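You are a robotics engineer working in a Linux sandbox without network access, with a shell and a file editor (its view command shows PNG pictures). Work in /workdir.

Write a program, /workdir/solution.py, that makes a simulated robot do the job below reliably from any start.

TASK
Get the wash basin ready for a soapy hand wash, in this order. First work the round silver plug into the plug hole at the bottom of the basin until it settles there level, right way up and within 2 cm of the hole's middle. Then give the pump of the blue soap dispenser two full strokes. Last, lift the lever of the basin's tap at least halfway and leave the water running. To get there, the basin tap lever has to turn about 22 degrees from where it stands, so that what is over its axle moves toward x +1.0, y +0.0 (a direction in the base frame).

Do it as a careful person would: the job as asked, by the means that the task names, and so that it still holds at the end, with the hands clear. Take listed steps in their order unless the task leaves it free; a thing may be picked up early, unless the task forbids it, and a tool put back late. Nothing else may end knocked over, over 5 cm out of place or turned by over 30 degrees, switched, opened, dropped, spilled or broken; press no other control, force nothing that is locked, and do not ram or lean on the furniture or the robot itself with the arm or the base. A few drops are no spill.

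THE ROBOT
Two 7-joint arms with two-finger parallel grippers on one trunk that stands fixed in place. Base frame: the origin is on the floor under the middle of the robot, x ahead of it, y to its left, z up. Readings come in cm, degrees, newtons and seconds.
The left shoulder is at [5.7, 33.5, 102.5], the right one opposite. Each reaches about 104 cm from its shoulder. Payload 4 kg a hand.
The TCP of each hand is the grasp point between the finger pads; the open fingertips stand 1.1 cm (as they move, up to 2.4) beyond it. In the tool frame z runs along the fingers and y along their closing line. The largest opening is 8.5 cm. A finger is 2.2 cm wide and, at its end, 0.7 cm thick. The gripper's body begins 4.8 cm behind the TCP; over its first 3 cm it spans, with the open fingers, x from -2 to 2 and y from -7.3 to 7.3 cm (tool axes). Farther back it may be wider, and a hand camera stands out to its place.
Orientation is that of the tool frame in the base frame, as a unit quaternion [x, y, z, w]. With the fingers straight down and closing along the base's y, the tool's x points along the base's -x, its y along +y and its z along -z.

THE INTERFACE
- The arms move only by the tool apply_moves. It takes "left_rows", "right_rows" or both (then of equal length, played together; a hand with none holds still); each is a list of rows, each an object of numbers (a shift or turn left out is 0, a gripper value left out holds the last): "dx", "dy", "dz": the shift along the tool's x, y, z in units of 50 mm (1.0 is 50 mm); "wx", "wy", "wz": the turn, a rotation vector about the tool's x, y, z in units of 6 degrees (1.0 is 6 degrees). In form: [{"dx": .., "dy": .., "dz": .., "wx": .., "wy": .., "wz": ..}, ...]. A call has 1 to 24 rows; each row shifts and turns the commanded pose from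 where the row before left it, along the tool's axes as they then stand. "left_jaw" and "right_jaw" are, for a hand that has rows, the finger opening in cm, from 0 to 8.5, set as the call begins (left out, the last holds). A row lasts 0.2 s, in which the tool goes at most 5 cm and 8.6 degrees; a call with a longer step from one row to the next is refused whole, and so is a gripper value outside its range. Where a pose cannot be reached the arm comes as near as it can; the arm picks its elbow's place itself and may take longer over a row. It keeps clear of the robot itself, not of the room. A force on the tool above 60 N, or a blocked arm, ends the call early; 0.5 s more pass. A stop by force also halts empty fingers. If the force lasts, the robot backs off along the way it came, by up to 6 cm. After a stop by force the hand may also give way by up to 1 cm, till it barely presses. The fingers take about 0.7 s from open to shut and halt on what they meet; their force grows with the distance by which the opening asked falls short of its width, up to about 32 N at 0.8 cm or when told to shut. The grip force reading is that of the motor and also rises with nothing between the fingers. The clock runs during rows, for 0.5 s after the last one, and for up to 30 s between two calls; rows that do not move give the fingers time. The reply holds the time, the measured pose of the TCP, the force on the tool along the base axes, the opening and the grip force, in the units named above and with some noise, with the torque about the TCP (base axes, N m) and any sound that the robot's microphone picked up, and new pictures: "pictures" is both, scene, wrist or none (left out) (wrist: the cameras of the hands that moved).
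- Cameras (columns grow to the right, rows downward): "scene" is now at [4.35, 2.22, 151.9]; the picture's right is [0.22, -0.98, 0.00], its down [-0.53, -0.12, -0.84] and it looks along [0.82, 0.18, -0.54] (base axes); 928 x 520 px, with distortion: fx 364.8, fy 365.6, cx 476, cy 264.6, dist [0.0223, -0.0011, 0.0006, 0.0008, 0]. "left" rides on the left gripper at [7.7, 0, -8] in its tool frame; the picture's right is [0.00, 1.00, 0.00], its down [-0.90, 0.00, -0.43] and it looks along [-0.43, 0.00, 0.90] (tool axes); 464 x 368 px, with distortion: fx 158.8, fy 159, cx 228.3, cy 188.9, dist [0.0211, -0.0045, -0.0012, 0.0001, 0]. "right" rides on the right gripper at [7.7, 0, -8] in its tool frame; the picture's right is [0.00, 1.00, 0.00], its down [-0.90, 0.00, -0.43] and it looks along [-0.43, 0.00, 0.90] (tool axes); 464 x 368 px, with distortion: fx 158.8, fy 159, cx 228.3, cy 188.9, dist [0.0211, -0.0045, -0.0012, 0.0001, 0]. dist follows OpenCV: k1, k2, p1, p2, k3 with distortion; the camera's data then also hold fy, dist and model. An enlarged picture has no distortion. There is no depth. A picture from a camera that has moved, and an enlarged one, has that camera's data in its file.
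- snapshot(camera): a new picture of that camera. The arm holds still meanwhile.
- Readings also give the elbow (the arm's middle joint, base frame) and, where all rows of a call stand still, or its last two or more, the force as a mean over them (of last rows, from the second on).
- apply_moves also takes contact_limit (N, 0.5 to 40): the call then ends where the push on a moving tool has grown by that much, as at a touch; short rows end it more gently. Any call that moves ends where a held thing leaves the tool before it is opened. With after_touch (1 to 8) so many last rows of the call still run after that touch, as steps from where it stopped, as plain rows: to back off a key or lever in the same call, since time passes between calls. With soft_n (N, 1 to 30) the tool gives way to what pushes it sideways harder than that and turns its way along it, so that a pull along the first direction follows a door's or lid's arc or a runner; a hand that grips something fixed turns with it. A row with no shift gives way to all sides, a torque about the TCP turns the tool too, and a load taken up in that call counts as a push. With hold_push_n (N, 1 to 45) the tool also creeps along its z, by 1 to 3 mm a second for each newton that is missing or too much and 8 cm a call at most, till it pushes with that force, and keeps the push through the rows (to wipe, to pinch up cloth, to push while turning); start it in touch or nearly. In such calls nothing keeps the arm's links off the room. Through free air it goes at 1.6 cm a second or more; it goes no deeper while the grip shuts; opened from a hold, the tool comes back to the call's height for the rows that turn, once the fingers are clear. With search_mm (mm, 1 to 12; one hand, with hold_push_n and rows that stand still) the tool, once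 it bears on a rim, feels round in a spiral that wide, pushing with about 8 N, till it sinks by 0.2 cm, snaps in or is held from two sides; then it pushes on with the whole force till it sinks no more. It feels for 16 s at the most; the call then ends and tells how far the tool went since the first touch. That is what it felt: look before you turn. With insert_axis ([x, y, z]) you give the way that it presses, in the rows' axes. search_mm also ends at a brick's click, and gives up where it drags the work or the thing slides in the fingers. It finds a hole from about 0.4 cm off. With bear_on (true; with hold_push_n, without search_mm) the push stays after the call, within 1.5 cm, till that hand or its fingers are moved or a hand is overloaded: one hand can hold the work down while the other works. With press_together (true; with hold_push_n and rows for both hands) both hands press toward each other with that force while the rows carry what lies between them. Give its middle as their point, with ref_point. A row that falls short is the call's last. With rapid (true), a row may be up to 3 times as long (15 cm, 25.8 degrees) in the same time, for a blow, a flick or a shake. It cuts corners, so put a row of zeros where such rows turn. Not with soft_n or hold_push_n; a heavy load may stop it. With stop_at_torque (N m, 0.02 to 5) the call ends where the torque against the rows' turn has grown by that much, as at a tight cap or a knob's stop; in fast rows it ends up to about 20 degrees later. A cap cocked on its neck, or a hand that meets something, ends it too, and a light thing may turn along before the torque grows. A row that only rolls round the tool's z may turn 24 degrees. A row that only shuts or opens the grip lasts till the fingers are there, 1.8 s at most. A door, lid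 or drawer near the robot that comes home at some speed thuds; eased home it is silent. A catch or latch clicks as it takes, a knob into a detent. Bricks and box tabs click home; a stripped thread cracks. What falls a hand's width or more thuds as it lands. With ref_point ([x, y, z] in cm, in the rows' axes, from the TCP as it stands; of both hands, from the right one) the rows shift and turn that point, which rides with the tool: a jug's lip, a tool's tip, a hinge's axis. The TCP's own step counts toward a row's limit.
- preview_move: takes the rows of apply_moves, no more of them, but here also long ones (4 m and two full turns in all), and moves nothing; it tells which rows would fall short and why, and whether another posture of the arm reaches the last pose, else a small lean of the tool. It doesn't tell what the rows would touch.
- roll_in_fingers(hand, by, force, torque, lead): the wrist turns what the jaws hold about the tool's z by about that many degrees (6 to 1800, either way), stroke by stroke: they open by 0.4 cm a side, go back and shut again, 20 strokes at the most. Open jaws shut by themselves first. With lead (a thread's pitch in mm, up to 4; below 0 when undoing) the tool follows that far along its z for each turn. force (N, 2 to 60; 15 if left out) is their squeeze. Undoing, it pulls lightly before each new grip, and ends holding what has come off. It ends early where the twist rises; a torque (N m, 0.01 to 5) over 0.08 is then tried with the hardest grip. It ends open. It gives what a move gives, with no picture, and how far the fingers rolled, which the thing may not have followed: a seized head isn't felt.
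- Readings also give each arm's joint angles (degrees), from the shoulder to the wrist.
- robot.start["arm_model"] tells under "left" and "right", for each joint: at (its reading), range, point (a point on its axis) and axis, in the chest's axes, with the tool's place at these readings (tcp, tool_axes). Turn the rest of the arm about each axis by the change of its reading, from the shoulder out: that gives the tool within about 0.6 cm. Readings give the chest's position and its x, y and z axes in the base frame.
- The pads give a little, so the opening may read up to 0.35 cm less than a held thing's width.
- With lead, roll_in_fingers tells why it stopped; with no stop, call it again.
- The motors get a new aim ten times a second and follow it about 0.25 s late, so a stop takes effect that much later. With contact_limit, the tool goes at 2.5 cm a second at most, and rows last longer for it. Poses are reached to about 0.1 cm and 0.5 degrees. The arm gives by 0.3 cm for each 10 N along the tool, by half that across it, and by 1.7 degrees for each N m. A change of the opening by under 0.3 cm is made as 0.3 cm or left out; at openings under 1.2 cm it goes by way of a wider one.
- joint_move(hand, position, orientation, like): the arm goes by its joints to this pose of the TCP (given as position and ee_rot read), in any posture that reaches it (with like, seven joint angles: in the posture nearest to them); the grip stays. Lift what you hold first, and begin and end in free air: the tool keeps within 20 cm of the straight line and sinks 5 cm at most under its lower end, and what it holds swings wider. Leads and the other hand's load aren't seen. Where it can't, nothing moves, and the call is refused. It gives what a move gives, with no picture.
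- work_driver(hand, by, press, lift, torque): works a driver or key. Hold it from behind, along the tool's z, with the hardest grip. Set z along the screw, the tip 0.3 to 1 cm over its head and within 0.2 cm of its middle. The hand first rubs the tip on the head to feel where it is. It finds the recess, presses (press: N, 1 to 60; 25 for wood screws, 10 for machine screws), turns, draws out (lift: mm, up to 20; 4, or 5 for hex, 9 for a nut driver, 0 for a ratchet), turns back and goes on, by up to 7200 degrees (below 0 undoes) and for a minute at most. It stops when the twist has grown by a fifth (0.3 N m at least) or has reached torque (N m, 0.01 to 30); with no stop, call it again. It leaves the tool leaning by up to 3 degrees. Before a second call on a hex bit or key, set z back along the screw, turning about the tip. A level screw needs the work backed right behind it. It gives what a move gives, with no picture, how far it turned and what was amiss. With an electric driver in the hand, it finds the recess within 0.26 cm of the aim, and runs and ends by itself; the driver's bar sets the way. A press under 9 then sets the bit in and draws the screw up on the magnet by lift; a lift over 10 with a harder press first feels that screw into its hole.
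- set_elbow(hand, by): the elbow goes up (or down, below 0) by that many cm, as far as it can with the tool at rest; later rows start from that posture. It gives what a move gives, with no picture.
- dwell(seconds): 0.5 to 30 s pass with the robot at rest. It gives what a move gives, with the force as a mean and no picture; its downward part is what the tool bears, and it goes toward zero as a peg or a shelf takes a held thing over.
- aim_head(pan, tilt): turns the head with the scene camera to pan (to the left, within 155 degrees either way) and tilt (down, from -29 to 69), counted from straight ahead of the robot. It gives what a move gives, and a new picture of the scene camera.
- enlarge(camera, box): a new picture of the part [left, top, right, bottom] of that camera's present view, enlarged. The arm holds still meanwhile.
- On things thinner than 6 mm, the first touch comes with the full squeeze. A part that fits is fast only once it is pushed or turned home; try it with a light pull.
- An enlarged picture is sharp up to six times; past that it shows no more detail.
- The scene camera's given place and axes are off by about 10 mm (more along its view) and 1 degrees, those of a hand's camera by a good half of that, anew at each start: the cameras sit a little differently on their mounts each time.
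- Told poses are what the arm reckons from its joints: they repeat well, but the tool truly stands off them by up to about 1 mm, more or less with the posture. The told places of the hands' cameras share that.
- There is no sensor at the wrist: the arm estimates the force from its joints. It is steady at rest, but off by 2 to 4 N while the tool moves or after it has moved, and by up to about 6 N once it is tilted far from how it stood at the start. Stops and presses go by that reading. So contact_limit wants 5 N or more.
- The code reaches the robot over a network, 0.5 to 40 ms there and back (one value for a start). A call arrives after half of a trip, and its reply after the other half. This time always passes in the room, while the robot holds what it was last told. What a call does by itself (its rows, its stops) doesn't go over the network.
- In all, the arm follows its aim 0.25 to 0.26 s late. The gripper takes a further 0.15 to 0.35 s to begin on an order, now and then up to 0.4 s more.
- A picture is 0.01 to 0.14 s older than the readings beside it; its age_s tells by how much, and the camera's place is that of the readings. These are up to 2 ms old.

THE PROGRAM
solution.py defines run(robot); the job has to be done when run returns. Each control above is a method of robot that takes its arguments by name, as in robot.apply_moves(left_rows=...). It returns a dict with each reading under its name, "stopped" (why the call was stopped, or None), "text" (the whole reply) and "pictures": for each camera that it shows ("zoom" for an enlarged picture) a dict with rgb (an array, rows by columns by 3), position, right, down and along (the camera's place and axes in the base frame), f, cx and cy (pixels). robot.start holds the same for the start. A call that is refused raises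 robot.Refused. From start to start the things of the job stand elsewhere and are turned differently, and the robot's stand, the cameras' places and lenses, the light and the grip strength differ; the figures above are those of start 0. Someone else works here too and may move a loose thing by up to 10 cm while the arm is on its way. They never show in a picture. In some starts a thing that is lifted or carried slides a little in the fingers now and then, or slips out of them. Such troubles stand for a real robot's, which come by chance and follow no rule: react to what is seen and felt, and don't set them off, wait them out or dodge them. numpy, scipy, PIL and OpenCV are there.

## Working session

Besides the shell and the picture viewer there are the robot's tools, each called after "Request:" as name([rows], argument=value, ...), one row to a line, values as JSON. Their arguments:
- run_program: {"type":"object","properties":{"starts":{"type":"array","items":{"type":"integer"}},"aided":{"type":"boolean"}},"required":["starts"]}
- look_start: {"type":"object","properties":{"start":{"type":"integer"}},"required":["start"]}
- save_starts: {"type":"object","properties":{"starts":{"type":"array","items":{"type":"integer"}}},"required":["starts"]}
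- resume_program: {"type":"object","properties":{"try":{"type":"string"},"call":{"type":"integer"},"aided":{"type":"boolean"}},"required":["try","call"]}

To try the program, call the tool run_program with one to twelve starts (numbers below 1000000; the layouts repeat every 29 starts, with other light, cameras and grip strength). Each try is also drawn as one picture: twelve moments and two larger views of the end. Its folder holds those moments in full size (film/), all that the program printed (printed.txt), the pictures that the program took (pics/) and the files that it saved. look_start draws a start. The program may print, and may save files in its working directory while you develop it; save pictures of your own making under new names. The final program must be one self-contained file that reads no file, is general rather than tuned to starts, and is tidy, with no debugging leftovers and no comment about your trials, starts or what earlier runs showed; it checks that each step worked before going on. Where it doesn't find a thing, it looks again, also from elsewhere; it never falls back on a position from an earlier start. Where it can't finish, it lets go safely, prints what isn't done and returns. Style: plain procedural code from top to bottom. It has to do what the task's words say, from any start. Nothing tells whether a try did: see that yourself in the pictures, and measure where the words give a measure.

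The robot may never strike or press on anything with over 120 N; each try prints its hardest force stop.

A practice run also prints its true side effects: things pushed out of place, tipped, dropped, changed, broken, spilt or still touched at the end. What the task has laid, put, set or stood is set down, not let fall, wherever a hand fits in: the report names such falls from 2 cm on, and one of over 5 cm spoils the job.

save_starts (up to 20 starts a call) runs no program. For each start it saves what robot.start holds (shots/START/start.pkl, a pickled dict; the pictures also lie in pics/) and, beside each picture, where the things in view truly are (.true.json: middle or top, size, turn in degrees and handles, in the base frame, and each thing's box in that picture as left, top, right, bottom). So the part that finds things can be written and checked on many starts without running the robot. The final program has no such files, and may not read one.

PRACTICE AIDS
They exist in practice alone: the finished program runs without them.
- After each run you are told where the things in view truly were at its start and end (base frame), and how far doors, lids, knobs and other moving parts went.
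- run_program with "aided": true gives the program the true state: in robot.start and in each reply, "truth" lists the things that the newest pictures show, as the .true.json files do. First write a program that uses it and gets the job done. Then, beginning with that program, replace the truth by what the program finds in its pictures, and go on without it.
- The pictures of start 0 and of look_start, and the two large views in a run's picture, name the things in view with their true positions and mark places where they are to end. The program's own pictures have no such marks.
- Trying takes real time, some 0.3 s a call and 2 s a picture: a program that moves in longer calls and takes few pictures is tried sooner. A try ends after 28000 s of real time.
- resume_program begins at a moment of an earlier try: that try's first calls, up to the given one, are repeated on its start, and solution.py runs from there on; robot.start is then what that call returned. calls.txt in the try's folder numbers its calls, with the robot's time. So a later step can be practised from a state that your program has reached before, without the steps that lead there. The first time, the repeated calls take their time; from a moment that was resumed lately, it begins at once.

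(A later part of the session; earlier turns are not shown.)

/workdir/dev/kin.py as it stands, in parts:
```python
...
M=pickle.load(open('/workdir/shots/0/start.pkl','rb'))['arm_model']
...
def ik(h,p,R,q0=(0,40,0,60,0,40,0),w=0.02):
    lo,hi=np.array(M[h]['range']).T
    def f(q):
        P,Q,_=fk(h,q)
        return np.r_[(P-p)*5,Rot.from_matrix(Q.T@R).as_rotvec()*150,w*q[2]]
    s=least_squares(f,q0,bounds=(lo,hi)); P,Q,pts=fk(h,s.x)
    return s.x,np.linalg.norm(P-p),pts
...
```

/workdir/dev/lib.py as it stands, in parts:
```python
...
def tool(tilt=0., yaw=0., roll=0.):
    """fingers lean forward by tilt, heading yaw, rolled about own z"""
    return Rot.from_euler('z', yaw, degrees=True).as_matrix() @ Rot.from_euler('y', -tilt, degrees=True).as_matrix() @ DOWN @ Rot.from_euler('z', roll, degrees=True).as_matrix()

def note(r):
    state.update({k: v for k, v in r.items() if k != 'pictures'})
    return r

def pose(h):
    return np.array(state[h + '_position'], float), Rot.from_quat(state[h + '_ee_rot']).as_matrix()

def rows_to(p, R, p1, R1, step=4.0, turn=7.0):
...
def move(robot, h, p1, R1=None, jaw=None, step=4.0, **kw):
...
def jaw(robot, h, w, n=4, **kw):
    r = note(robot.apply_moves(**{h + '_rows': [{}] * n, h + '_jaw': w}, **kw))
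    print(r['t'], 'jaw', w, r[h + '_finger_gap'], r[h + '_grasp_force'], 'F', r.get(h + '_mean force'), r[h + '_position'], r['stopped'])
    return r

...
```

View /workdir/dev/v1.png

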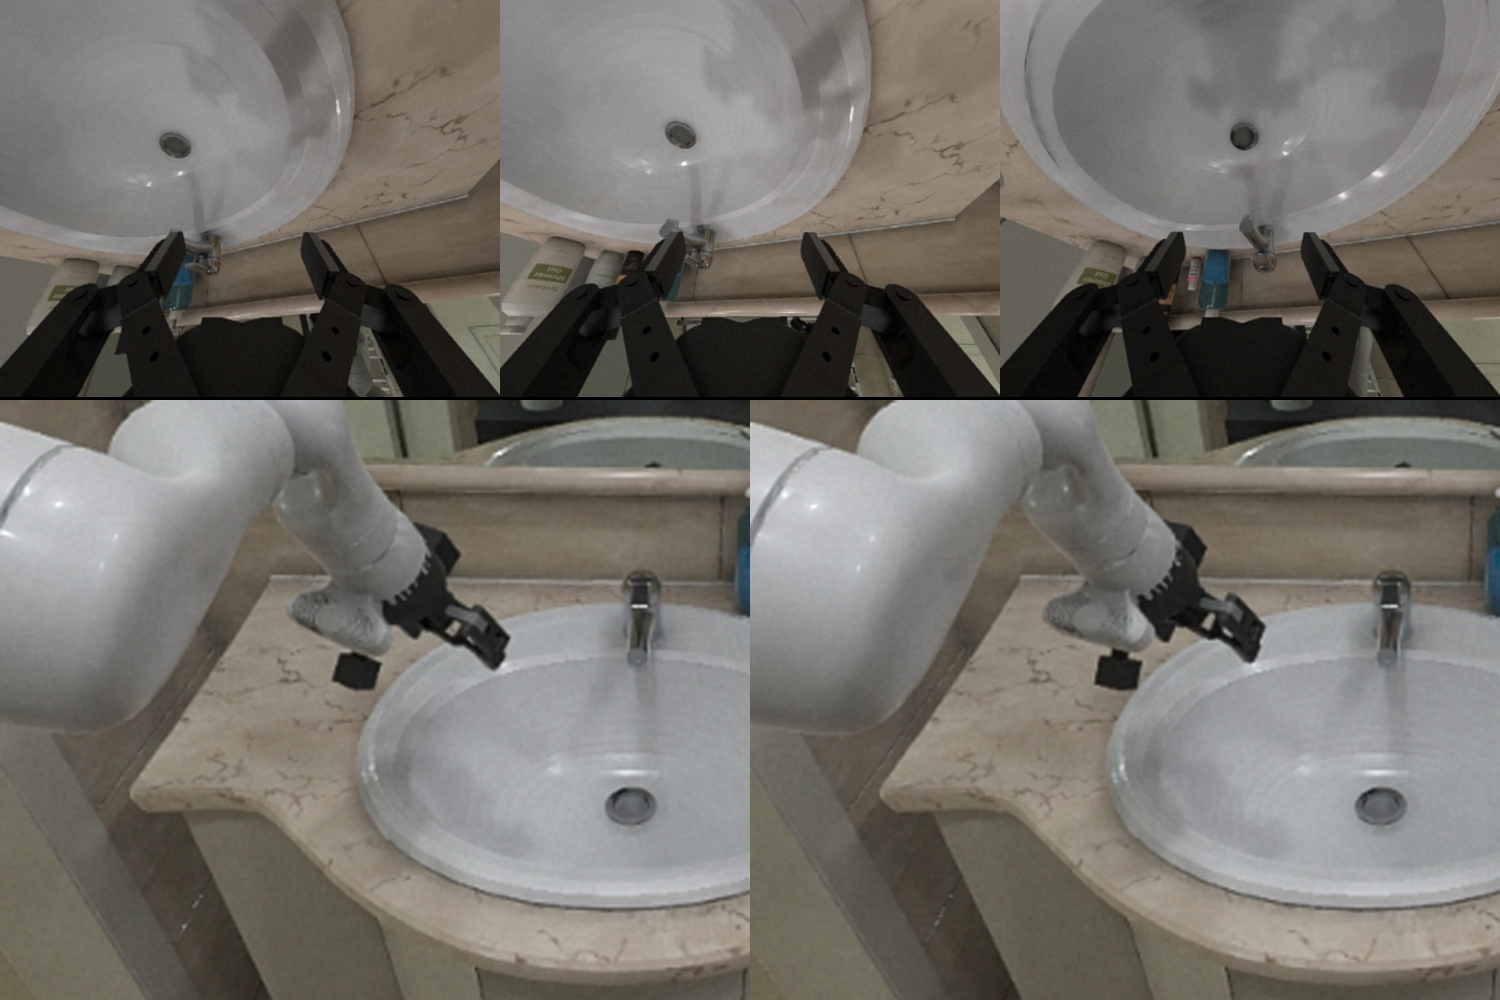

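```bash
cd /workdir && python3 - <<'EOF'
from PIL import Image
W=Image.new('RGB',(1600,640))
W.paste(Image.open('runs/024_start37/pics/031_left.png').resize((807,640),Image.LANCZOS),(0,0))
W.paste(Image.open('runs/024_start37/pics/032_scene.png').crop((200,150,500,390)).resize((793,640),Image.LANCZOS),(807,0))
W.save('dev/v1.png')
EOF
grep -h "held\|down" runs/023_*/log.txt | tr '\n' ';'; echo; grep -h "feel" runs/023_*/log.txt | awk '{print $3,$NF}' | tr '\n' ';'
```

```text
48.3  held [ 0.   -0.05  0.  ] 0.74 5.33;52.3  down [ 0.08 -0.01  0.03];47.8  held [-0.15  0.    0.15] 0.79 5.21;51.4  down [ 0.26 -0.02  0.19];47.9  held [0.   0.05 0.  ] 0.77 5.37;51.7  down [ 0.07 -0.01  0.  ];43.4  STOP stopped in row 5 (left hand): the held thing left the tool; the commanded pose is now the measured one [75.62 30.9  93.92] 2.99;47.2  held [0.   0.05 0.15] 0.83 5.32;51.0  down [ 0.07 -0.04  0.04];47.3  held [0.05 0.   0.  ] 0.83 5.36;50.9  down [ 0.1  -0.07  0.13];46.3  held [-0.2  0.1  0. ] 0.83 5.26;49.9  down [ 0.3  -0.04  0.22];48.5  held [0.   0.05 0.  ] 0.8 5.32;52.4  down [ 0.04 -0.16  0.04];46.9  held [ 0.    0.05 -0.3 ] 0.71 5.35;50.6  down [ 0.09 -0.    0.03];47.4  held [ 0.    0.05 -0.15] 0.82 5.37;51.4  down [ 0.05 -0.07  0.  ];47.4  held [0.05 0.   0.  ] 0.83 5.31;51.2  down [ 0.04 -0.05  0.02];47.2  held [-0.05  0.1   0.  ] 0.7 5.32;51.0  down [ 0.14 -0.08  0.16];
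6 74.47];18 ];6 74.53];18 76.48];6 74.54];18 76.44];6 74.51];18 74.51];27 74.48];36 74.49];6 74.52];18 76.46];6 74.57];18 76.52];6 74.49];18 76.42];6 74.54];18 76.42];6 74.32];18 76.26];6 74.47];18 76.42];6 74.45];18 76.37];6 74.51];18 ];
```

View /workdir/dev/v1.png

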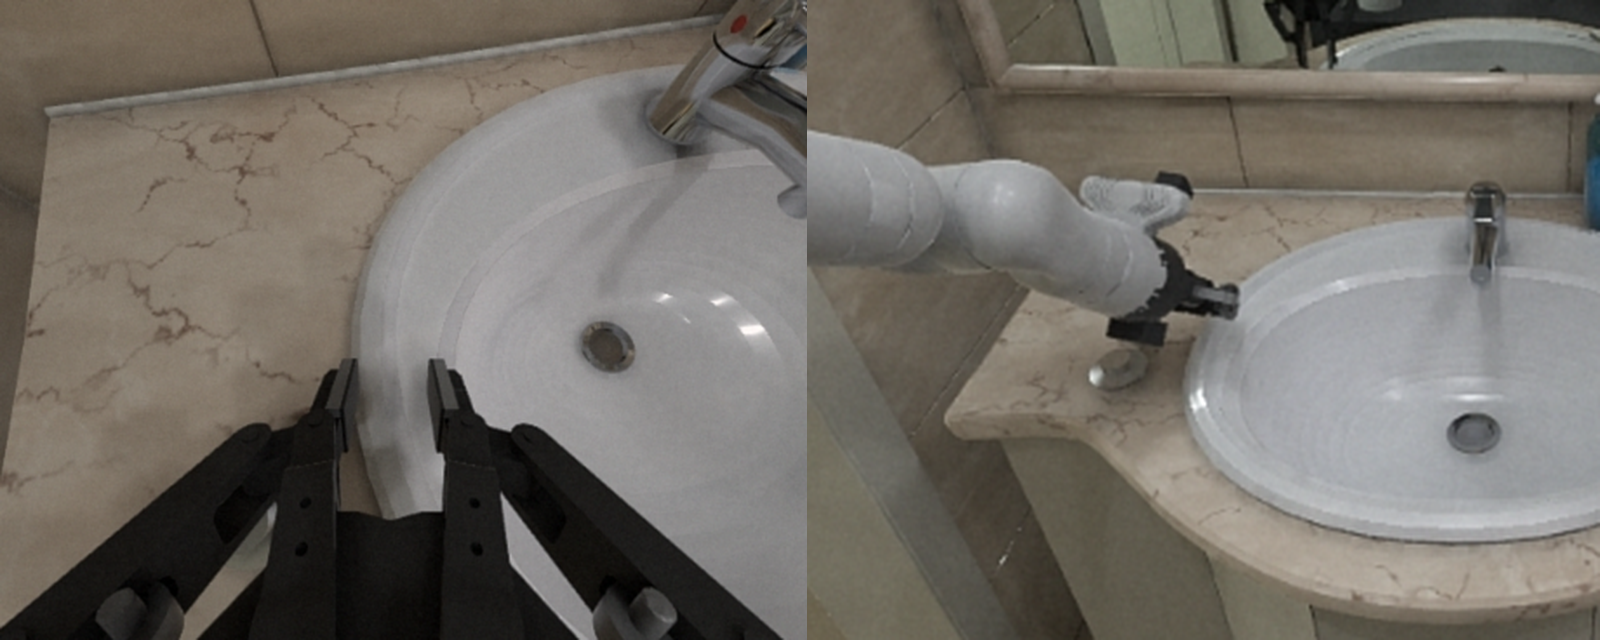

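```bash
cd /workdir && cat > dev/e13.py <<'EOF'

def run(robot):
    note(robot.start)
    def show(r):
        print('   ', r.get('t'), [(t['centre'], t.get('tilt')) for t in r.get('truth', []) if 'plug' in t['name']])
    for k in (0.5, 0.5, 1, 1, 2, 5):
        robot.dwell(seconds=k)
        show(robot.enlarge(camera='scene', box=[290, 265, 345, 310]))
EOF
cat dev/lib.py dev/e13.py > solution.py
```

```text
(no output)
```

Request:
resume_program(try="023_start37", call=23, aided=true)

```text
start 37: the program ran to its end; ended at 58 s after 12 calls; force stops 0; side effects: basin plug is still touched; picture: runs/025_start37/film.png
truly, at the start (base frame, cm): basin plug middle [81.4, 47.4, 89.0], turned 143.0 degrees; soap dispenser pump middle [98.9, -9.5, 105.7], slid to -0.0 (shut 0.0, open 1.4); basin tap lever middle [91.6, 4.5, 95.7], turned to -0.0 degrees (shut 0.0, open 28.0)
truly, at the end (base frame, cm): basin plug middle [73.0, 19.5, 92.2], turned 124.0 degrees; soap dispenser pump middle [98.9, -9.5, 105.7], slid to -0.0 (shut 0.0, open 1.4); basin tap lever middle [91.6, 4.5, 95.7], turned to -0.0 degrees (shut 0.0, open 28.0); soap dispenser middle [99.8, -10.0, 95.6], turned -120.0 degrees
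truly, parts that move: soap dispenser pump slides from 0 (shut) to 14 (open) mm: -0 at the start, -0 to -0 on the way, -0 at the end; basin tap lever turns from 0 (shut) to 28 (open) degrees: -0 at the start, -0 to -0 on the way, -0 at the end
    None [([73.0, 19.5, 92.2], 1)]
    None [([73.0, 19.5, 92.2], 1)]
    None [([73.0, 19.5, 92.2], 1)]
    None [([73.0, 19.5, 92.2], 1)]
    None [([73.0, 19.5, 92.2], 1)]
    None [([73.0, 19.5, 92.2], 1)]
```

```bash
cd /workdir && cat runs/025_start37/calls.txt | sed -n 20,26p; cat runs/024_start37/calls.txt | sed -n 20,30p; cat > dev/e13.py <<'EOF'

def run(robot):
    note(robot.start)
    h = 'left'
    def show(r):
        print('   ', [(t['centre'], t.get('tilt')) for t in r.get('truth', []) if 'plug' in t['name']])
    p, R = pose(h)
    H = np.array([77.3, 5.5, 75])
    R1 = tool(42, -21, 180)
    for k in range(3):
        for P, Q in ((H + [-5, 14, 18.8], R1), (H + [-4.7, 4.8, 8.5], R1), (H + [-5, 14, 18.8], R1), (p, R)):
            r = note(robot.apply_moves(left_rows=rows_to(*pose(h), P, Q) + [{}] * 2))
            if r['stopped']:
                print(k, r['t'], r['left_position'], r['left_finger_gap'], r['stopped'][:60])
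                for s in (0.5, 1, 2, 5):
                    robot.dwell(seconds=s)
                    show(robot.snapshot(camera='scene'))
                return
    print('no slip'); show(robot.snapshot(camera='left'))
EOF
cat dev/lib.py dev/e13.py > solution.py
```

```text
20 38.4 s snapshot
21 40.5 s apply_moves
22 41.9 s apply_moves
23 44.4 s apply_moves
24 45.4 s dwell
25 45.4 s enlarge
26 46.4 s dwell
20 38.4 s snapshot
21 40.5 s apply_moves
22 41.9 s apply_moves
23 43.4 s apply_moves
24 43.4 s snapshot
25 43.4 s snapshot
26 48.7 s apply_moves
27 49.5 s apply_moves
28 50.9 s apply_moves
```

Request:
resume_program(try="023_start37", call=22, aided=true)

```text
start 37: the program ran to its end; ended at 54 s after 9 calls; force stops 0; side effects: none; picture: runs/026_start37/film.png
truly, at the start (base frame, cm): basin plug middle [81.4, 47.4, 89.0], turned 143.0 degrees; soap dispenser pump middle [98.9, -9.5, 105.7], slid to -0.0 (shut 0.0, open 1.4); basin tap lever middle [91.6, 4.5, 95.7], turned to -0.0 degrees (shut 0.0, open 28.0)
truly, at the end (base frame, cm): basin plug middle [78.2, 40.6, 89.0], turned 166.0 degrees; soap dispenser pump middle [98.9, -9.5, 105.7], slid to -0.0 (shut 0.0, open 1.4); basin tap lever middle [91.6, 4.5, 95.7], turned to -0.0 degrees (shut 0.0, open 28.0)
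truly, parts that move: soap dispenser pump slides from 0 (shut) to 14 (open) mm: -0 at the start, -0 to -0 on the way, -0 at the end; basin tap lever turns from 0 (shut) to 28 (open) degrees: -0 at the start, -0 to -0 on the way, -0 at the end; vanity centre door turns from 0 (shut) to 88 (open) degrees: 0 at the start, 0 to 0 on the way, 0 at the end; vanity second door turns from 0 (shut) to 88 (open) degrees: 0 at the start, 0 to 0 on the way, 0 at the end; vanity fourth door turns from 0 (shut) to 88 (open) degrees: 0 at the start, 0 to 0 on the way, 0 at the end; vanity first door turns from 0 (shut) to 88 (open) degrees: 0 at the start, 0 to 0 on the way, 0 at the end
0 43.3 [75.55, 30.8, 93.9] 3.25 stopped in row 5 (left hand): the held thing left the tool; 
    [([78.2, 40.6, 89.0], 0)]
    [([78.2, 40.6, 89.0], 0)]
    [([78.2, 40.6, 89.0], 0)]
    [([78.2, 40.6, 89.0], 0)]
```

```bash
cd /workdir && cat > dev/e14.py <<'EOF'
DEEP, STEP = 0.3, 1.5
def run(robot):
    note(robot.start)
    h = 'left'
    def show(r):
        print('   ', [(t['centre'], t.get('tilt')) for t in r.get('truth', []) if 'plug' in t['name']])
    move(robot, h, pose(h)[0] - [0, 0, DEEP])
    jaw(robot, h, 0, 7)
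    g = pose(h)[0]
    r = move(robot, h, g + [-.5, 0, 3.3], step=2, pictures='wrist'); show(r); print(pose(h)[0] - g)
    p, R = pose(h)
    H = np.array([77.3, 5.5, 75])
    R1 = tool(42, -21, 180)
    for P, Q in ((H + [-5, 14, 18.8], R1), (H + [-4.7, 4.8, 8.5], R1)):
        r = note(robot.apply_moves(left_rows=rows_to(*pose(h), P, Q, STEP)[:24]))
        if r['stopped']:
            print(r['t'], r['left_position'], r['left_finger_gap'], r['stopped'][:60])
            for s in (0.5, 2, 5):
                robot.dwell(seconds=s)
                show(robot.snapshot(camera='scene'))
            return
    print('no slip', pose(h)[0], r['left_finger_gap']); show(robot.snapshot(camera='left'))
EOF
cat dev/lib.py dev/e14.py > solution.py
```

```text
(no output)
```

Request:
resume_program(try="023_start37", call=20, aided=true)

```text
start 37: the program ran to its end; ended at 54 s after 10 calls; force stops 0; side effects: none; picture: runs/027_start37/film.png
truly, at the start (base frame, cm): basin plug middle [81.4, 47.4, 89.0], turned 143.0 degrees; soap dispenser pump middle [98.9, -9.5, 105.7], slid to -0.0 (shut 0.0, open 1.4); basin tap lever middle [91.6, 4.5, 95.7], turned to -0.0 degrees (shut 0.0, open 28.0)
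truly, at the end (base frame, cm): basin plug middle [78.6, 41.4, 89.0], turned 146.0 degrees; soap dispenser pump middle [98.9, -9.5, 105.7], slid to -0.0 (shut 0.0, open 1.4); basin tap lever middle [91.6, 4.5, 95.7], turned to -0.0 degrees (shut 0.0, open 28.0)
truly, parts that move: soap dispenser pump slides from 0 (shut) to 14 (open) mm: -0 at the start, -0 to -0 on the way, -0 at the end; basin tap lever turns from 0 (shut) to 28 (open) degrees: -0 at the start, -0 to -0 on the way, -0 at the end; vanity centre door turns from 0 (shut) to 88 (open) degrees: 0 at the start, 0 to 0 on the way, 0 at the end; vanity second door turns from 0 (shut) to 88 (open) degrees: 0 at the start, 0 to 0 on the way, 0 at the end; vanity fourth door turns from 0 (shut) to 88 (open) degrees: 0 at the start, 0 to 0 on the way, 0 at the end; vanity first door turns from 0 (shut) to 88 (open) degrees: 0 at the start, 0 to 0 on the way, 0 at the end
39.1 l [80.91 47.42 90.21] err [-0.01 -0.01 -0.02] 0.1 F [0.6, -0.7, -2.2] gap 7.0 [-24  48 -17  79   3  14  15] 
41.6 jaw 0 5.29 44.4 F [-0.03, -0.13, -2.72] [80.9, 47.41, 90.28] None
42.7 l [80.42 47.41 93.49] err [ 0.02  0.   -0.09] 0.0 F [0.3, 2.0, -3.2] gap 5.29 [-24  45 -17  78   3  17  15] 
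    [([81.0, 47.4, 92.2], 0)]
[-0.48  0.    3.21]
44.6 [77.63, 37.96, 93.71] 3.72 stopped in row 7 (left hand): the held thing left the tool; 
    [([78.6, 41.4, 89.0], 0)]
    [([78.6, 41.4, 89.0], 0)]
    [([78.6, 41.4, 89.0], 0)]
```

```bash
cd /workdir && sed -n 19,24p runs/023_start34/calls.txt | tr '\n' ';'; cat > dev/e15.py <<'EOF'
import pickle
DROPS = [(-4, 22, 18.5), (-5, 14, 18.8), (-5, 9, 14), (-4, 18, 18.5), (-4, 25, 18.5), (-4.7, 4.8, 8.5), (-5, 12, 17), (-3, 20, 18.5)]
def run(robot):
    note(robot.start)
    h = 'left'
    H = np.array([77.3, -4.5, 75]); R1 = tool(42, -28, 180)
    def go(P, Q=None, step=3, **kw):
        rows = rows_to(*pose(h), np.array(P, float), pose(h)[1] if Q is None else Q, step) + [{}] * 2
        for i in range(0, len(rows), 24): r = note(robot.apply_moves(left_rows=rows[i:i + 24], **kw))
        return r
    recs = []
    for d in DROPS:
        if pose(h)[0][2] < 85: go(H + [-5, 3, 19], R1)
        go(H + d, R1)
        note(robot.apply_moves(left_rows=[{}] * 10, left_jaw=8.5))
        r = go(H + [-8, 4, 20], R1, pictures='wrist')
        t = [t for t in r['truth'] if 'plug' in t['name']]
        if not t: t = [t for t in robot.snapshot(camera='scene')['truth'] if 'plug' in t['name']]
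        t = t[0]; c = np.array(t['centre'])
        recs.append(dict(tag='drop', hand=h, pic=r['pictures'][h], truth=t)); pickle.dump(recs, open('drops.pkl', 'wb'))
        print(d, '->', (c - H).round(1), t['tilt'])
        if t['tilt'] > 15 or np.linalg.norm((c - H)[:2]) > 9 and c[2] < 88.5:
            robot.dwell(seconds=8); print([(t['centre'], t['tilt']) for t in robot.snapshot(camera=h)['truth'] if 'plug' in t['name']])
            return
        g = c - [0, 0, .7] - R1 @ [-1.1, 0, 1.95]
        go(g + [-2, 0, 5], R1, left_jaw=7); go(g + [0, 0, 2]); go(g, step=.4, contact_limit=6)
        r = note(robot.apply_moves(left_rows=[{}] * 6, left_jaw=0))
        if not 4.8 < r['left_finger_gap'] < 5.8: print('missed', r['left_finger_gap']); return
        go(pose(h)[0] + [0, 0, 3.3])
EOF
cat dev/lib.py dev/e15.py > solution.py
```

```text
19 39.4 s apply_moves;20 39.4 s snapshot;21 41.3 s apply_moves;22 42.6 s apply_moves;23 45.3 s apply_moves;24 47.0 s apply_moves;
```

Request:
resume_program(try="023_start34", call=22, aided=true)

```text
start 34: the program ran to its end; ended at 76 s after 14 calls; force stops 0; side effects: basin plug tipped; basin plug was dropped, not set down; basin plug was let fall 14 cm into its place; picture: runs/028_start34/film.png
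truly, at the start (base frame, cm): basin plug middle [85.3, 39.9, 89.0], turned 133.0 degrees; soap dispenser pump middle [98.9, -19.4, 105.7], slid to -0.0 (shut 0.0, open 1.4); basin tap lever middle [91.6, -5.5, 95.7], turned to -0.0 degrees (shut 0.0, open 28.0)
truly, at the end (base frame, cm): basin plug middle [75.6, -6.7, 75.7], turned 108.0 degrees; soap dispenser pump middle [98.9, -19.4, 105.7], slid to -0.0 (shut 0.0, open 1.4); basin tap lever middle [91.6, -5.5, 95.7], turned to -0.0 degrees (shut 0.0, open 28.0); soap dispenser middle [99.8, -19.9, 95.6], turned -120.0 degrees; mini rose water bottle cap middle [101.5, -27.5, 95.7], turned -110.0 degrees; mini rose water bottle middle [101.5, -27.5, 92.0], turned -110.0 degrees
truly, parts that move: soap dispenser pump slides from 0 (shut) to 14 (open) mm: -0 at the start, -0 to -0 on the way, -0 at the end; basin tap lever turns from 0 (shut) to 28 (open) degrees: -0 at the start, -0 to -0 on the way, -0 at the end; vanity centre door turns from 0 (shut) to 88 (open) degrees: 0 at the start, 0 to 0 on the way, 0 at the end; vanity second door turns from 0 (shut) to 88 (open) degrees: 0 at the start, 0 to 0 on the way, 0 at the end; vanity fourth door turns from 0 (shut) to 88 (open) degrees: 0 at the start, 0 to 0 on the way, 0 at the end; vanity first door turns from 0 (shut) to 88 (open) degrees: 0 at the start, 0 to 0 on the way, 0 at the end
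(-4, 22, 18.5) -> [-0.3  0.4  0.7] 10
(-5, 14, 18.8) -> [-1.7 -2.2  0.7] 167
[([75.6, -6.7, 75.7], 167)]
```

```bash
cd /workdir && sed -n 6,14p runs/023_start34/calls.txt | tr '\n' ';'; cat > dev/e16.py <<'EOF'
def run(robot):
    note(robot.start)
    h = 'left'
    H = np.array([77.3, -4.5, 75]); T = np.array([-1.1, 0, 2.4])
    def go(P, Q=None, step=3, **kw):
        rows = rows_to(*pose(h), np.array(P, float), pose(h)[1] if Q is None else Q, step) + [{}] * 2
        for i in range(0, len(rows), 24):
            r = note(robot.apply_moves(left_rows=rows[i:i + 24], **kw))
            if r['stopped']: break
        return r
    for R, pts in ((tool(35, 35, 180), [(-2, 6, 5), (-2, 9, 6), (-2, 12, 8), (-2, 15, 11), (-2, 18, 14), (-2, 20, 16), (-2, 22, 17), (-2, 24, 17), (-2, 26.5, 17), (-2, 29, 17)]),
                   (tool(35, 0, 180), [(-5, 0, 17), (3.5, 0, 4), (5.5, 0, 6), (-6, 0, 5), (-9, 0, 7), (-12, 0, 9)])):
        for x, y, z in pts:
            P = H + [x, y, z] - R @ T
            go(P, R, left_jaw=0)
            if (x, y) == (-5, 0): continue
            r = go(P - [0, 0, 6], R, step=.4, contact_limit=5)
            p, Q = pose(h); print((p + Q @ T - H).round(1), bool(r['stopped']), r['left_ft_force'], r['left_wrist_torque'])
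            go(P, R)
EOF
cat dev/lib.py dev/e16.py > solution.py
```

```text
6 22.3 s apply_moves;7 22.3 s snapshot;8 22.3 s enlarge;9 24.5 s apply_moves;10 25.6 s apply_moves;11 28.3 s apply_moves;12 29.4 s apply_moves;13 31.5 s apply_moves;14 34.4 s apply_moves;
```

Request:
resume_program(try="023_start34", call=8, aided=true)

```text
start 34: the program ran to its end; ended at 108 s after 46 calls; force stops 0; side effects: none; picture: runs/029_start34/film.png
truly, at the start (base frame, cm): basin plug middle [85.3, 39.9, 89.0], turned 133.0 degrees; soap dispenser pump middle [98.9, -19.4, 105.7], slid to -0.0 (shut 0.0, open 1.4); basin tap lever middle [91.6, -5.5, 95.7], turned to -0.0 degrees (shut 0.0, open 28.0)
truly, at the end (base frame, cm): basin plug middle [85.3, 39.9, 89.0], turned 133.0 degrees; soap dispenser pump middle [98.9, -19.4, 105.7], slid to -0.0 (shut 0.0, open 1.4); basin tap lever middle [91.6, -5.5, 95.7], turned to -0.0 degrees (shut 0.0, open 28.0); soap dispenser middle [99.8, -19.9, 95.6], turned -120.0 degrees; vanity centre door middle [51.3, -4.5, 49.7], turned to 0.0 degrees (shut 0.0, open 88.0); vanity second door middle [59.4, 15.2, 49.7], turned to 0.0 degrees (shut 0.0, open 88.0); vanity fourth door middle [59.4, -24.2, 49.7], turned to 0.0 degrees (shut 0.0, open 88.0); mini rose water bottle middle [101.5, -27.5, 92.0], turned -110.0 degrees; mini rose water bottle cap middle [101.5, -27.5, 95.7], turned -110.0 degrees
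truly, parts that move: soap dispenser pump slides from 0 (shut) to 14 (open) mm: -0 at the start, -0 to -0 on the way, -0 at the end; basin tap lever turns from 0 (shut) to 28 (open) degrees: -0 at the start, -0 to -0 on the way, -0 at the end; vanity centre door turns from 0 (shut) to 88 (open) degrees: 0 at the start, 0 to 0 on the way, 0 at the end; vanity second door turns from 0 (shut) to 88 (open) degrees: 0 at the start, 0 to 0 on the way, 0 at the end; vanity fourth door turns from 0 (shut) to 88 (open) degrees: 0 at the start, 0 to 0 on the way, 0 at the end; vanity first door turns from 0 (shut) to 88 (open) degrees: 0 at the start, 0 to 0 on the way, 0 at the end; shower gel flip cap turns from 0 (shut) to 130 (open) degrees: -0 at the start, -0 to -0 on the way, -0 at the end; shampoo flip cap turns from 0 (shut) to 130 (open) degrees: -0 at the start, -0 to -0 on the way, -0 at the end
[-2.   6.   0.4] True [0.3, 0.2, 1.3] [-0.13, 0.17, 0.11]
[-2.1  9.   1.1] True [-0.7, 1.2, 0.5] [-0.35, -0.19, -0.17]
[-2.  12.   1.9] False [-0.6, 0.8, 0.3] [-0.33, -0.12, -0.1]
[-2.  15.   4.9] False [-0.6, 2.5, 1.2] [-0.53, 0.05, -0.17]
[-2. 18.  8.] False [-1.1, 1.6, -0.3] [-0.4, -0.19, -0.23]
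[-2.2 19.8 11.1] True [-1.6, -0.2, -0.7] [-0.47, -0.02, -0.2]
[-1.9 22.  14.1] True [-0.9, 0.5, -0.1] [-0.2, -0.21, -0.05]
[-2.  24.  14.3] True [-2.0, 1.5, 1.6] [-0.59, -0.2, -0.27]
[-2.  26.5 14.3] True [-2.0, 1.9, 0.7] [-0.49, -0.14, -0.11]
[-2. 29. 13.] True [-0.5, 1.1, 1.1] [-0.23, 0.0, -0.03]
[ 4.  -0.6  5.8] True [0.7, 0.2, 1.0] [-0.21, 0.27, -0.11]
[ 5.6 -0.2  5.9] True [-0.8, 1.7, 2.0] [-0.34, -0.1, -0.25]
[-5.9  0.   0.4] True [0.3, 1.6, 0.9] [-0.46, -0.04, -0.29]
[-8.9  0.   3.6] True [1.7, 1.4, 0.7] [-0.29, 0.28, -0.19]
[-12.   -0.    7.9] True [0.5, 0.5, 1.7] [-0.18, 0.2, -0.15]
```

```bash
cd /workdir && ls runs/028_start34/pics | grep png | tr '\n' ' '; python3 - <<'EOF'
from PIL import Image
import glob
fs=sorted(glob.glob('runs/028_start34/pics/*_left.png'))[-3:-1]+['runs/023_start37/pics/034_left.png']
W=Image.new('RGB',(1500,500))
for i,f in enumerate(fs):
    W.paste(Image.open(f).crop((170,110,310,250)).resize((500,500),Image.LANCZOS),(i*500,0))
W.save('dev/v1.png')
EOF
cat dev/kin.py
```

```text
033_left.png 045_left.png 048_left.png import numpy as np, pickle
from scipy.spatial.transform import Rotation as Rot
from scipy.optimize import least_squares
from lib import tool
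M=pickle.load(open('/workdir/shots/0/start.pkl','rb'))['arm_model']
def fk(h,q):
    m=M[h]; R=np.eye(3); t=np.array([0,0,102.5]); pts=[]
    for a0,a,p,ax in zip(m['at'],q,m['point'],m['axis']):
        p=np.array(p); pts.append(R@p+t)
        r=Rot.from_rotvec(np.array(ax)/np.linalg.norm(ax)*np.radians(a-a0)).as_matrix()
        t=R@(p-r@p)+t; R=R@r
    return R@np.array(m['tcp'])+t, R@np.array(m['tool_axes']).T, np.array(pts)
def ik(h,p,R,q0=(0,40,0,60,0,40,0),w=0.02):
    lo,hi=np.array(M[h]['range']).T
    def f(q):
        P,Q,_=fk(h,q)
        return np.r_[(P-p)*5,Rot.from_matrix(Q.T@R).as_rotvec()*150,w*q[2]]
    s=least_squares(f,q0,bounds=(lo,hi)); P,Q,pts=fk(h,s.x)
    return s.x,np.linalg.norm(P-p),pts
if __name__=='__main__':
    np.set_printoptions(suppress=True,precision=0,linewidth=200)
    for h,p,t,y in [('left',(45,30,115),35,0),('left',(86,30,90.5),35,0),('left',(92.5,32,90.5),35,0),('left',(92.5,32,90.5),45,0),('left',(101,35,90.5),50,0),('left',(101,35,90.5),55,0),('left',(90,35,100),50,0),('left',(70,49,90.5),35,0),('left',(70,49,90.5),35,15),
        ('left',(77,-9.5,76),35,-30),('left',(77,-9.5,76),30,-30),('left',(77,5,76),35,-20),('left',(77,5,76),35,0),('left',(77,-9.5,76),35,0),('left',(74,-9.5,96),35,-30),
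        ('right',(84,-2,90.5),35,20),('right',(84,-2,90.5),45,20),('right',(62,-45,76),35,-10),('right',(62,-45,76),45,-10),
        ('right',(99,-9.5,108),60,15),('right',(99,-9.5,108),70,15),('right',(99,-9.5,112),70,15),('right',(99,-9.5,108),75,0),('right',(99,-31,108),70,0),('right',(84,-62,108),70,-20),('right',(84,-62,108),70,0),
        ('right',(87,4.5,97),55,0),('right',(87,4.5,97),65,0),('right',(88,4.5,100),45,0),('left',(87,-10.5,97),65,0),('left',(87,-3,97),55,0),('left',(88,-3,100),45,0),('right',(72,-45,97),60,0)]:
        q,e,pts=ik(h,np.array(p,float),tool(t,y,180))
        print(h,p,t,y,'q',q,'err %.1f'%e,'elbow',pts[3],'wrist',pts[5],'d %.1f'%np.linalg.norm(pts[5]-pts[1]))
```

View /workdir/dev/v1.png

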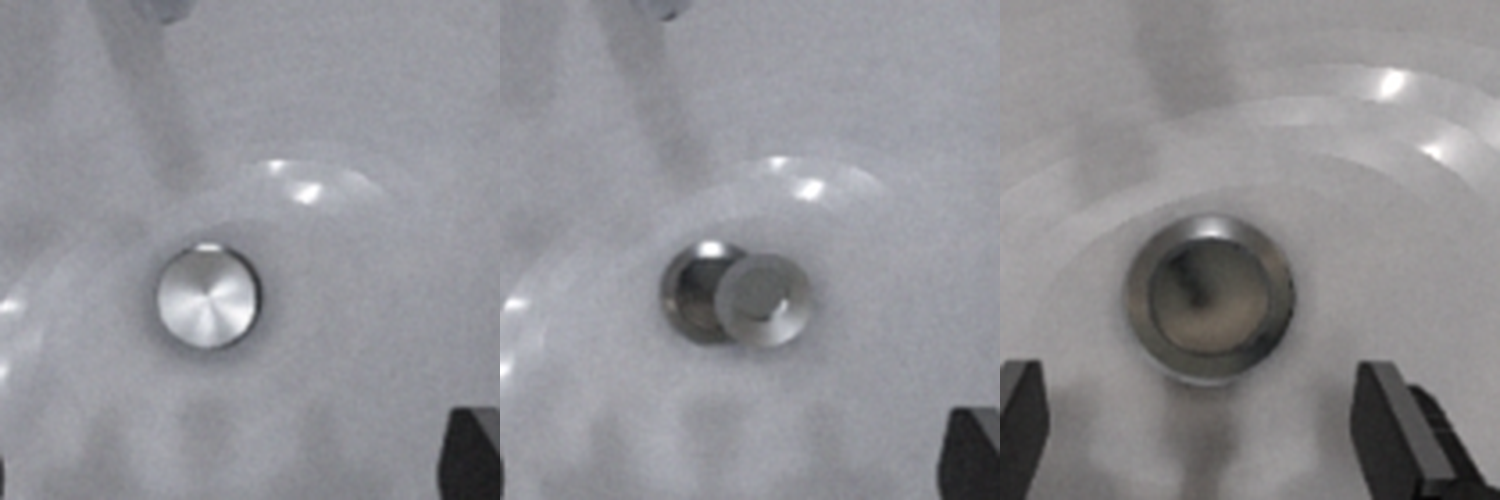

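```bash
cd /workdir/dev && cat > t13.py <<'EOF'
import numpy as np
from scipy.spatial.transform import Rotation as Rot
from kin import ik, M
import main
np.set_printoptions(suppress=True,precision=2,linewidth=200)
print(np.array(M['left']['range']).T)
T=main.tool(42)
for s in (1,-1):
    swap=np.array([[0,s,0],[s,0,0],[0,0,-1.]])
    zA,zB=T[:,2],(swap@T)[:,2]
    for dip in (0,30,60):   # bisector dips below the level
        half=np.arccos(zA@zB)/2
        f=np.array([np.cos(np.radians(dip)),0,-np.sin(np.radians(dip))])
        wA=f*np.cos(half)+np.array([0,1,0])*np.sin(half); wB=f*np.cos(half)-np.array([0,1,0])*np.sin(half)
        L=Rot.align_vectors([wA,wB],[zA,zB])[0]
        A=L.as_matrix()@T; B=L.as_matrix()@swap@T
        print('s',s,'dip',dip,'euler',L.as_euler('ZYX',degrees=True),'camA',A[:,0],'camB',B[:,0],'turns',[round(np.degrees(Rot.from_matrix(main.tool(42,hd).T@X).magnitude())) for hd,X in ((25,A),(-25,B))])
        for y in (-9.5,5.5):
            for h,X in (('right',A),('left',B)):
                q,e,pts=ik(h,np.array([68,y,104.]),X,(0,20,0,90,0,20,0))
                print('    ',y,h,q.round(),round(e,1),'elbow',pts[3].round(),'wrist',pts[5].round())
EOF
python3 t13.py
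```

```text
[[-175. -126. -175.    2. -175. -117. -175.]
 [ 175.  126.  175.  145.  175.  117.  175.]]
s 1 dip 0 euler [ 28.24  36.62 132.  ] camA [ 0.53 -0.28 -0.8 ] camB [0.53 0.28 0.8 ] turns [134, 61]
     -9.5 right [  -5.   48.   -0.  101. -110.   78.    7.] 0.0 elbow [ 37. -36. 131.] wrist [ 53. -37. 104.]
     -9.5 left [ 18.  49.  -0.  96.  50. -66. -62.] 0.0 elbow [ 37.  24. 130.] wrist [ 53.  18. 104.]
     5.5 right [  13.   49.   -0.   98. -127.   69.   11.] 0.0 elbow [ 37. -26. 130.] wrist [ 53. -22. 104.]
     5.5 left [  0.  48.  -0. 101.  65. -76. -65.] 0.0 elbow [ 37.  33. 131.] wrist [ 53.  33. 104.]
s 1 dip 30 euler [ 50.4   60.47 160.69] camA [ 0.05 -0.28 -0.96] camB [0.86 0.28 0.43] turns [151, 62]
     -9.5 right [ -4.  41.  -0.  95. -95.  66. -35.] 0.0 elbow [ 34. -36. 134.] wrist [ 55. -37. 111.]
     -9.5 left [  17.   43.   -0.   90.   69.  -51. -108.] 0.0 elbow [ 34.  25. 133.] wrist [ 55.  18. 111.]
     5.5 right [  13.   42.   -0.   93. -108.   54.  -34.] 0.0 elbow [ 34. -27. 134.] wrist [ 55. -22. 111.]
     5.5 left [  0.  41.  -0.  95. -99.  63.  72.] 0.0 elbow [ 34.  33. 134.] wrist [ 55.  33. 111.]
s 1 dip 60 euler [ 113.23   65.59 -130.52] camA [-0.43 -0.28 -0.86] camB [ 0.96  0.28 -0.05] turns [170, 76]
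     -9.5 right [ -4.  42.  -0.  80. -74.  68. -83.] 0.0 elbow [ 34. -36. 134.] wrist [ 61. -37. 117.]
     -9.5 left [ 15.  45.  -0.  76. -81.  53.  17.] 0.0 elbow [ 35.  26. 132.] wrist [ 61.  18. 117.]
     5.5 right [ 11.  43.  -0.  78. -80.  56. -87.] 0.0 elbow [ 34. -28. 133.] wrist [ 61. -22. 117.]
     5.5 left [  0.  42.  -0.  81. -76.  65.  23.] 0.0 elbow [ 34.  33. 134.] wrist [ 61.  33. 117.]
s -1 dip 0 euler [ 28.24 -36.62  48.  ] camA [ 0.53 -0.28  0.8 ] camB [ 0.53  0.28 -0.8 ] turns [61, 134]
     -9.5 right [ -5.  48.  -0. 101.  70. -78. -66.] 0.0 elbow [ 37. -36. 131.] wrist [ 53. -37. 104.]
     -9.5 left [  18.   49.   -0.   96. -130.   66.   11.] 0.0 elbow [ 37.  24. 130.] wrist [ 53.  18. 104.]
     5.5 right [ 13.  49.  -0.  98.  53. -69. -63.] 0.0 elbow [ 37. -26. 130.] wrist [ 53. -22. 104.]
     5.5 left [   0.   48.   -0.  101. -115.   76.    9.] 0.0 elbow [ 37.  33. 131.] wrist [ 53.  33. 104.]
s -1 dip 30 euler [22.64 -9.38 61.87] camA [ 0.86 -0.28  0.43] camB [ 0.05  0.28 -0.96] turns [62, 151]
     -9.5 right [ -4.  41.  -0.  95. -95.  66.  72.] 0.0 elbow [ 34. -36. 134.] wrist [ 55. -37. 111.]
     -9.5 left [  17.   43.   -0.   90. -111.   51.  -34.] 0.0 elbow [ 34.  25. 133.] wrist [ 55.  18. 111.]
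     5.5 right [  13.   42.   -0.   93. -108.   54.   73.] 0.0 elbow [ 34. -27. 134.] wrist [ 55. -22. 111.]
     5.5 left [  0.  41.  -0.  95. -99.  63. -35.] 0.0 elbow [ 34.  33. 134.] wrist [ 55.  33. 111.]
s -1 dip 60 euler [23.58 18.31 73.57] camA [ 0.96 -0.28 -0.05] camB [-0.43  0.28 -0.86] turns [76, 170]
     -9.5 right [ -4.  42.  -0.  80. -74.  68.  24.] 0.0 elbow [ 34. -36. 134.] wrist [ 61. -37. 117.]
     -9.5 left [ 15.  45.  -0.  76. -81.  53. -90.] 0.0 elbow [ 35.  26. 132.] wrist [ 61.  18. 117.]
     5.5 right [ 11.  43.  -0.  78. -80.  56.  19.] 0.0 elbow [ 34. -28. 133.] wrist [ 61. -22. 117.]
     5.5 left [  0.  42.  -0.  81. -76.  65. -84.] 0.0 elbow [ 34.  33. 134.] wrist [ 61.  33. 117.]
```

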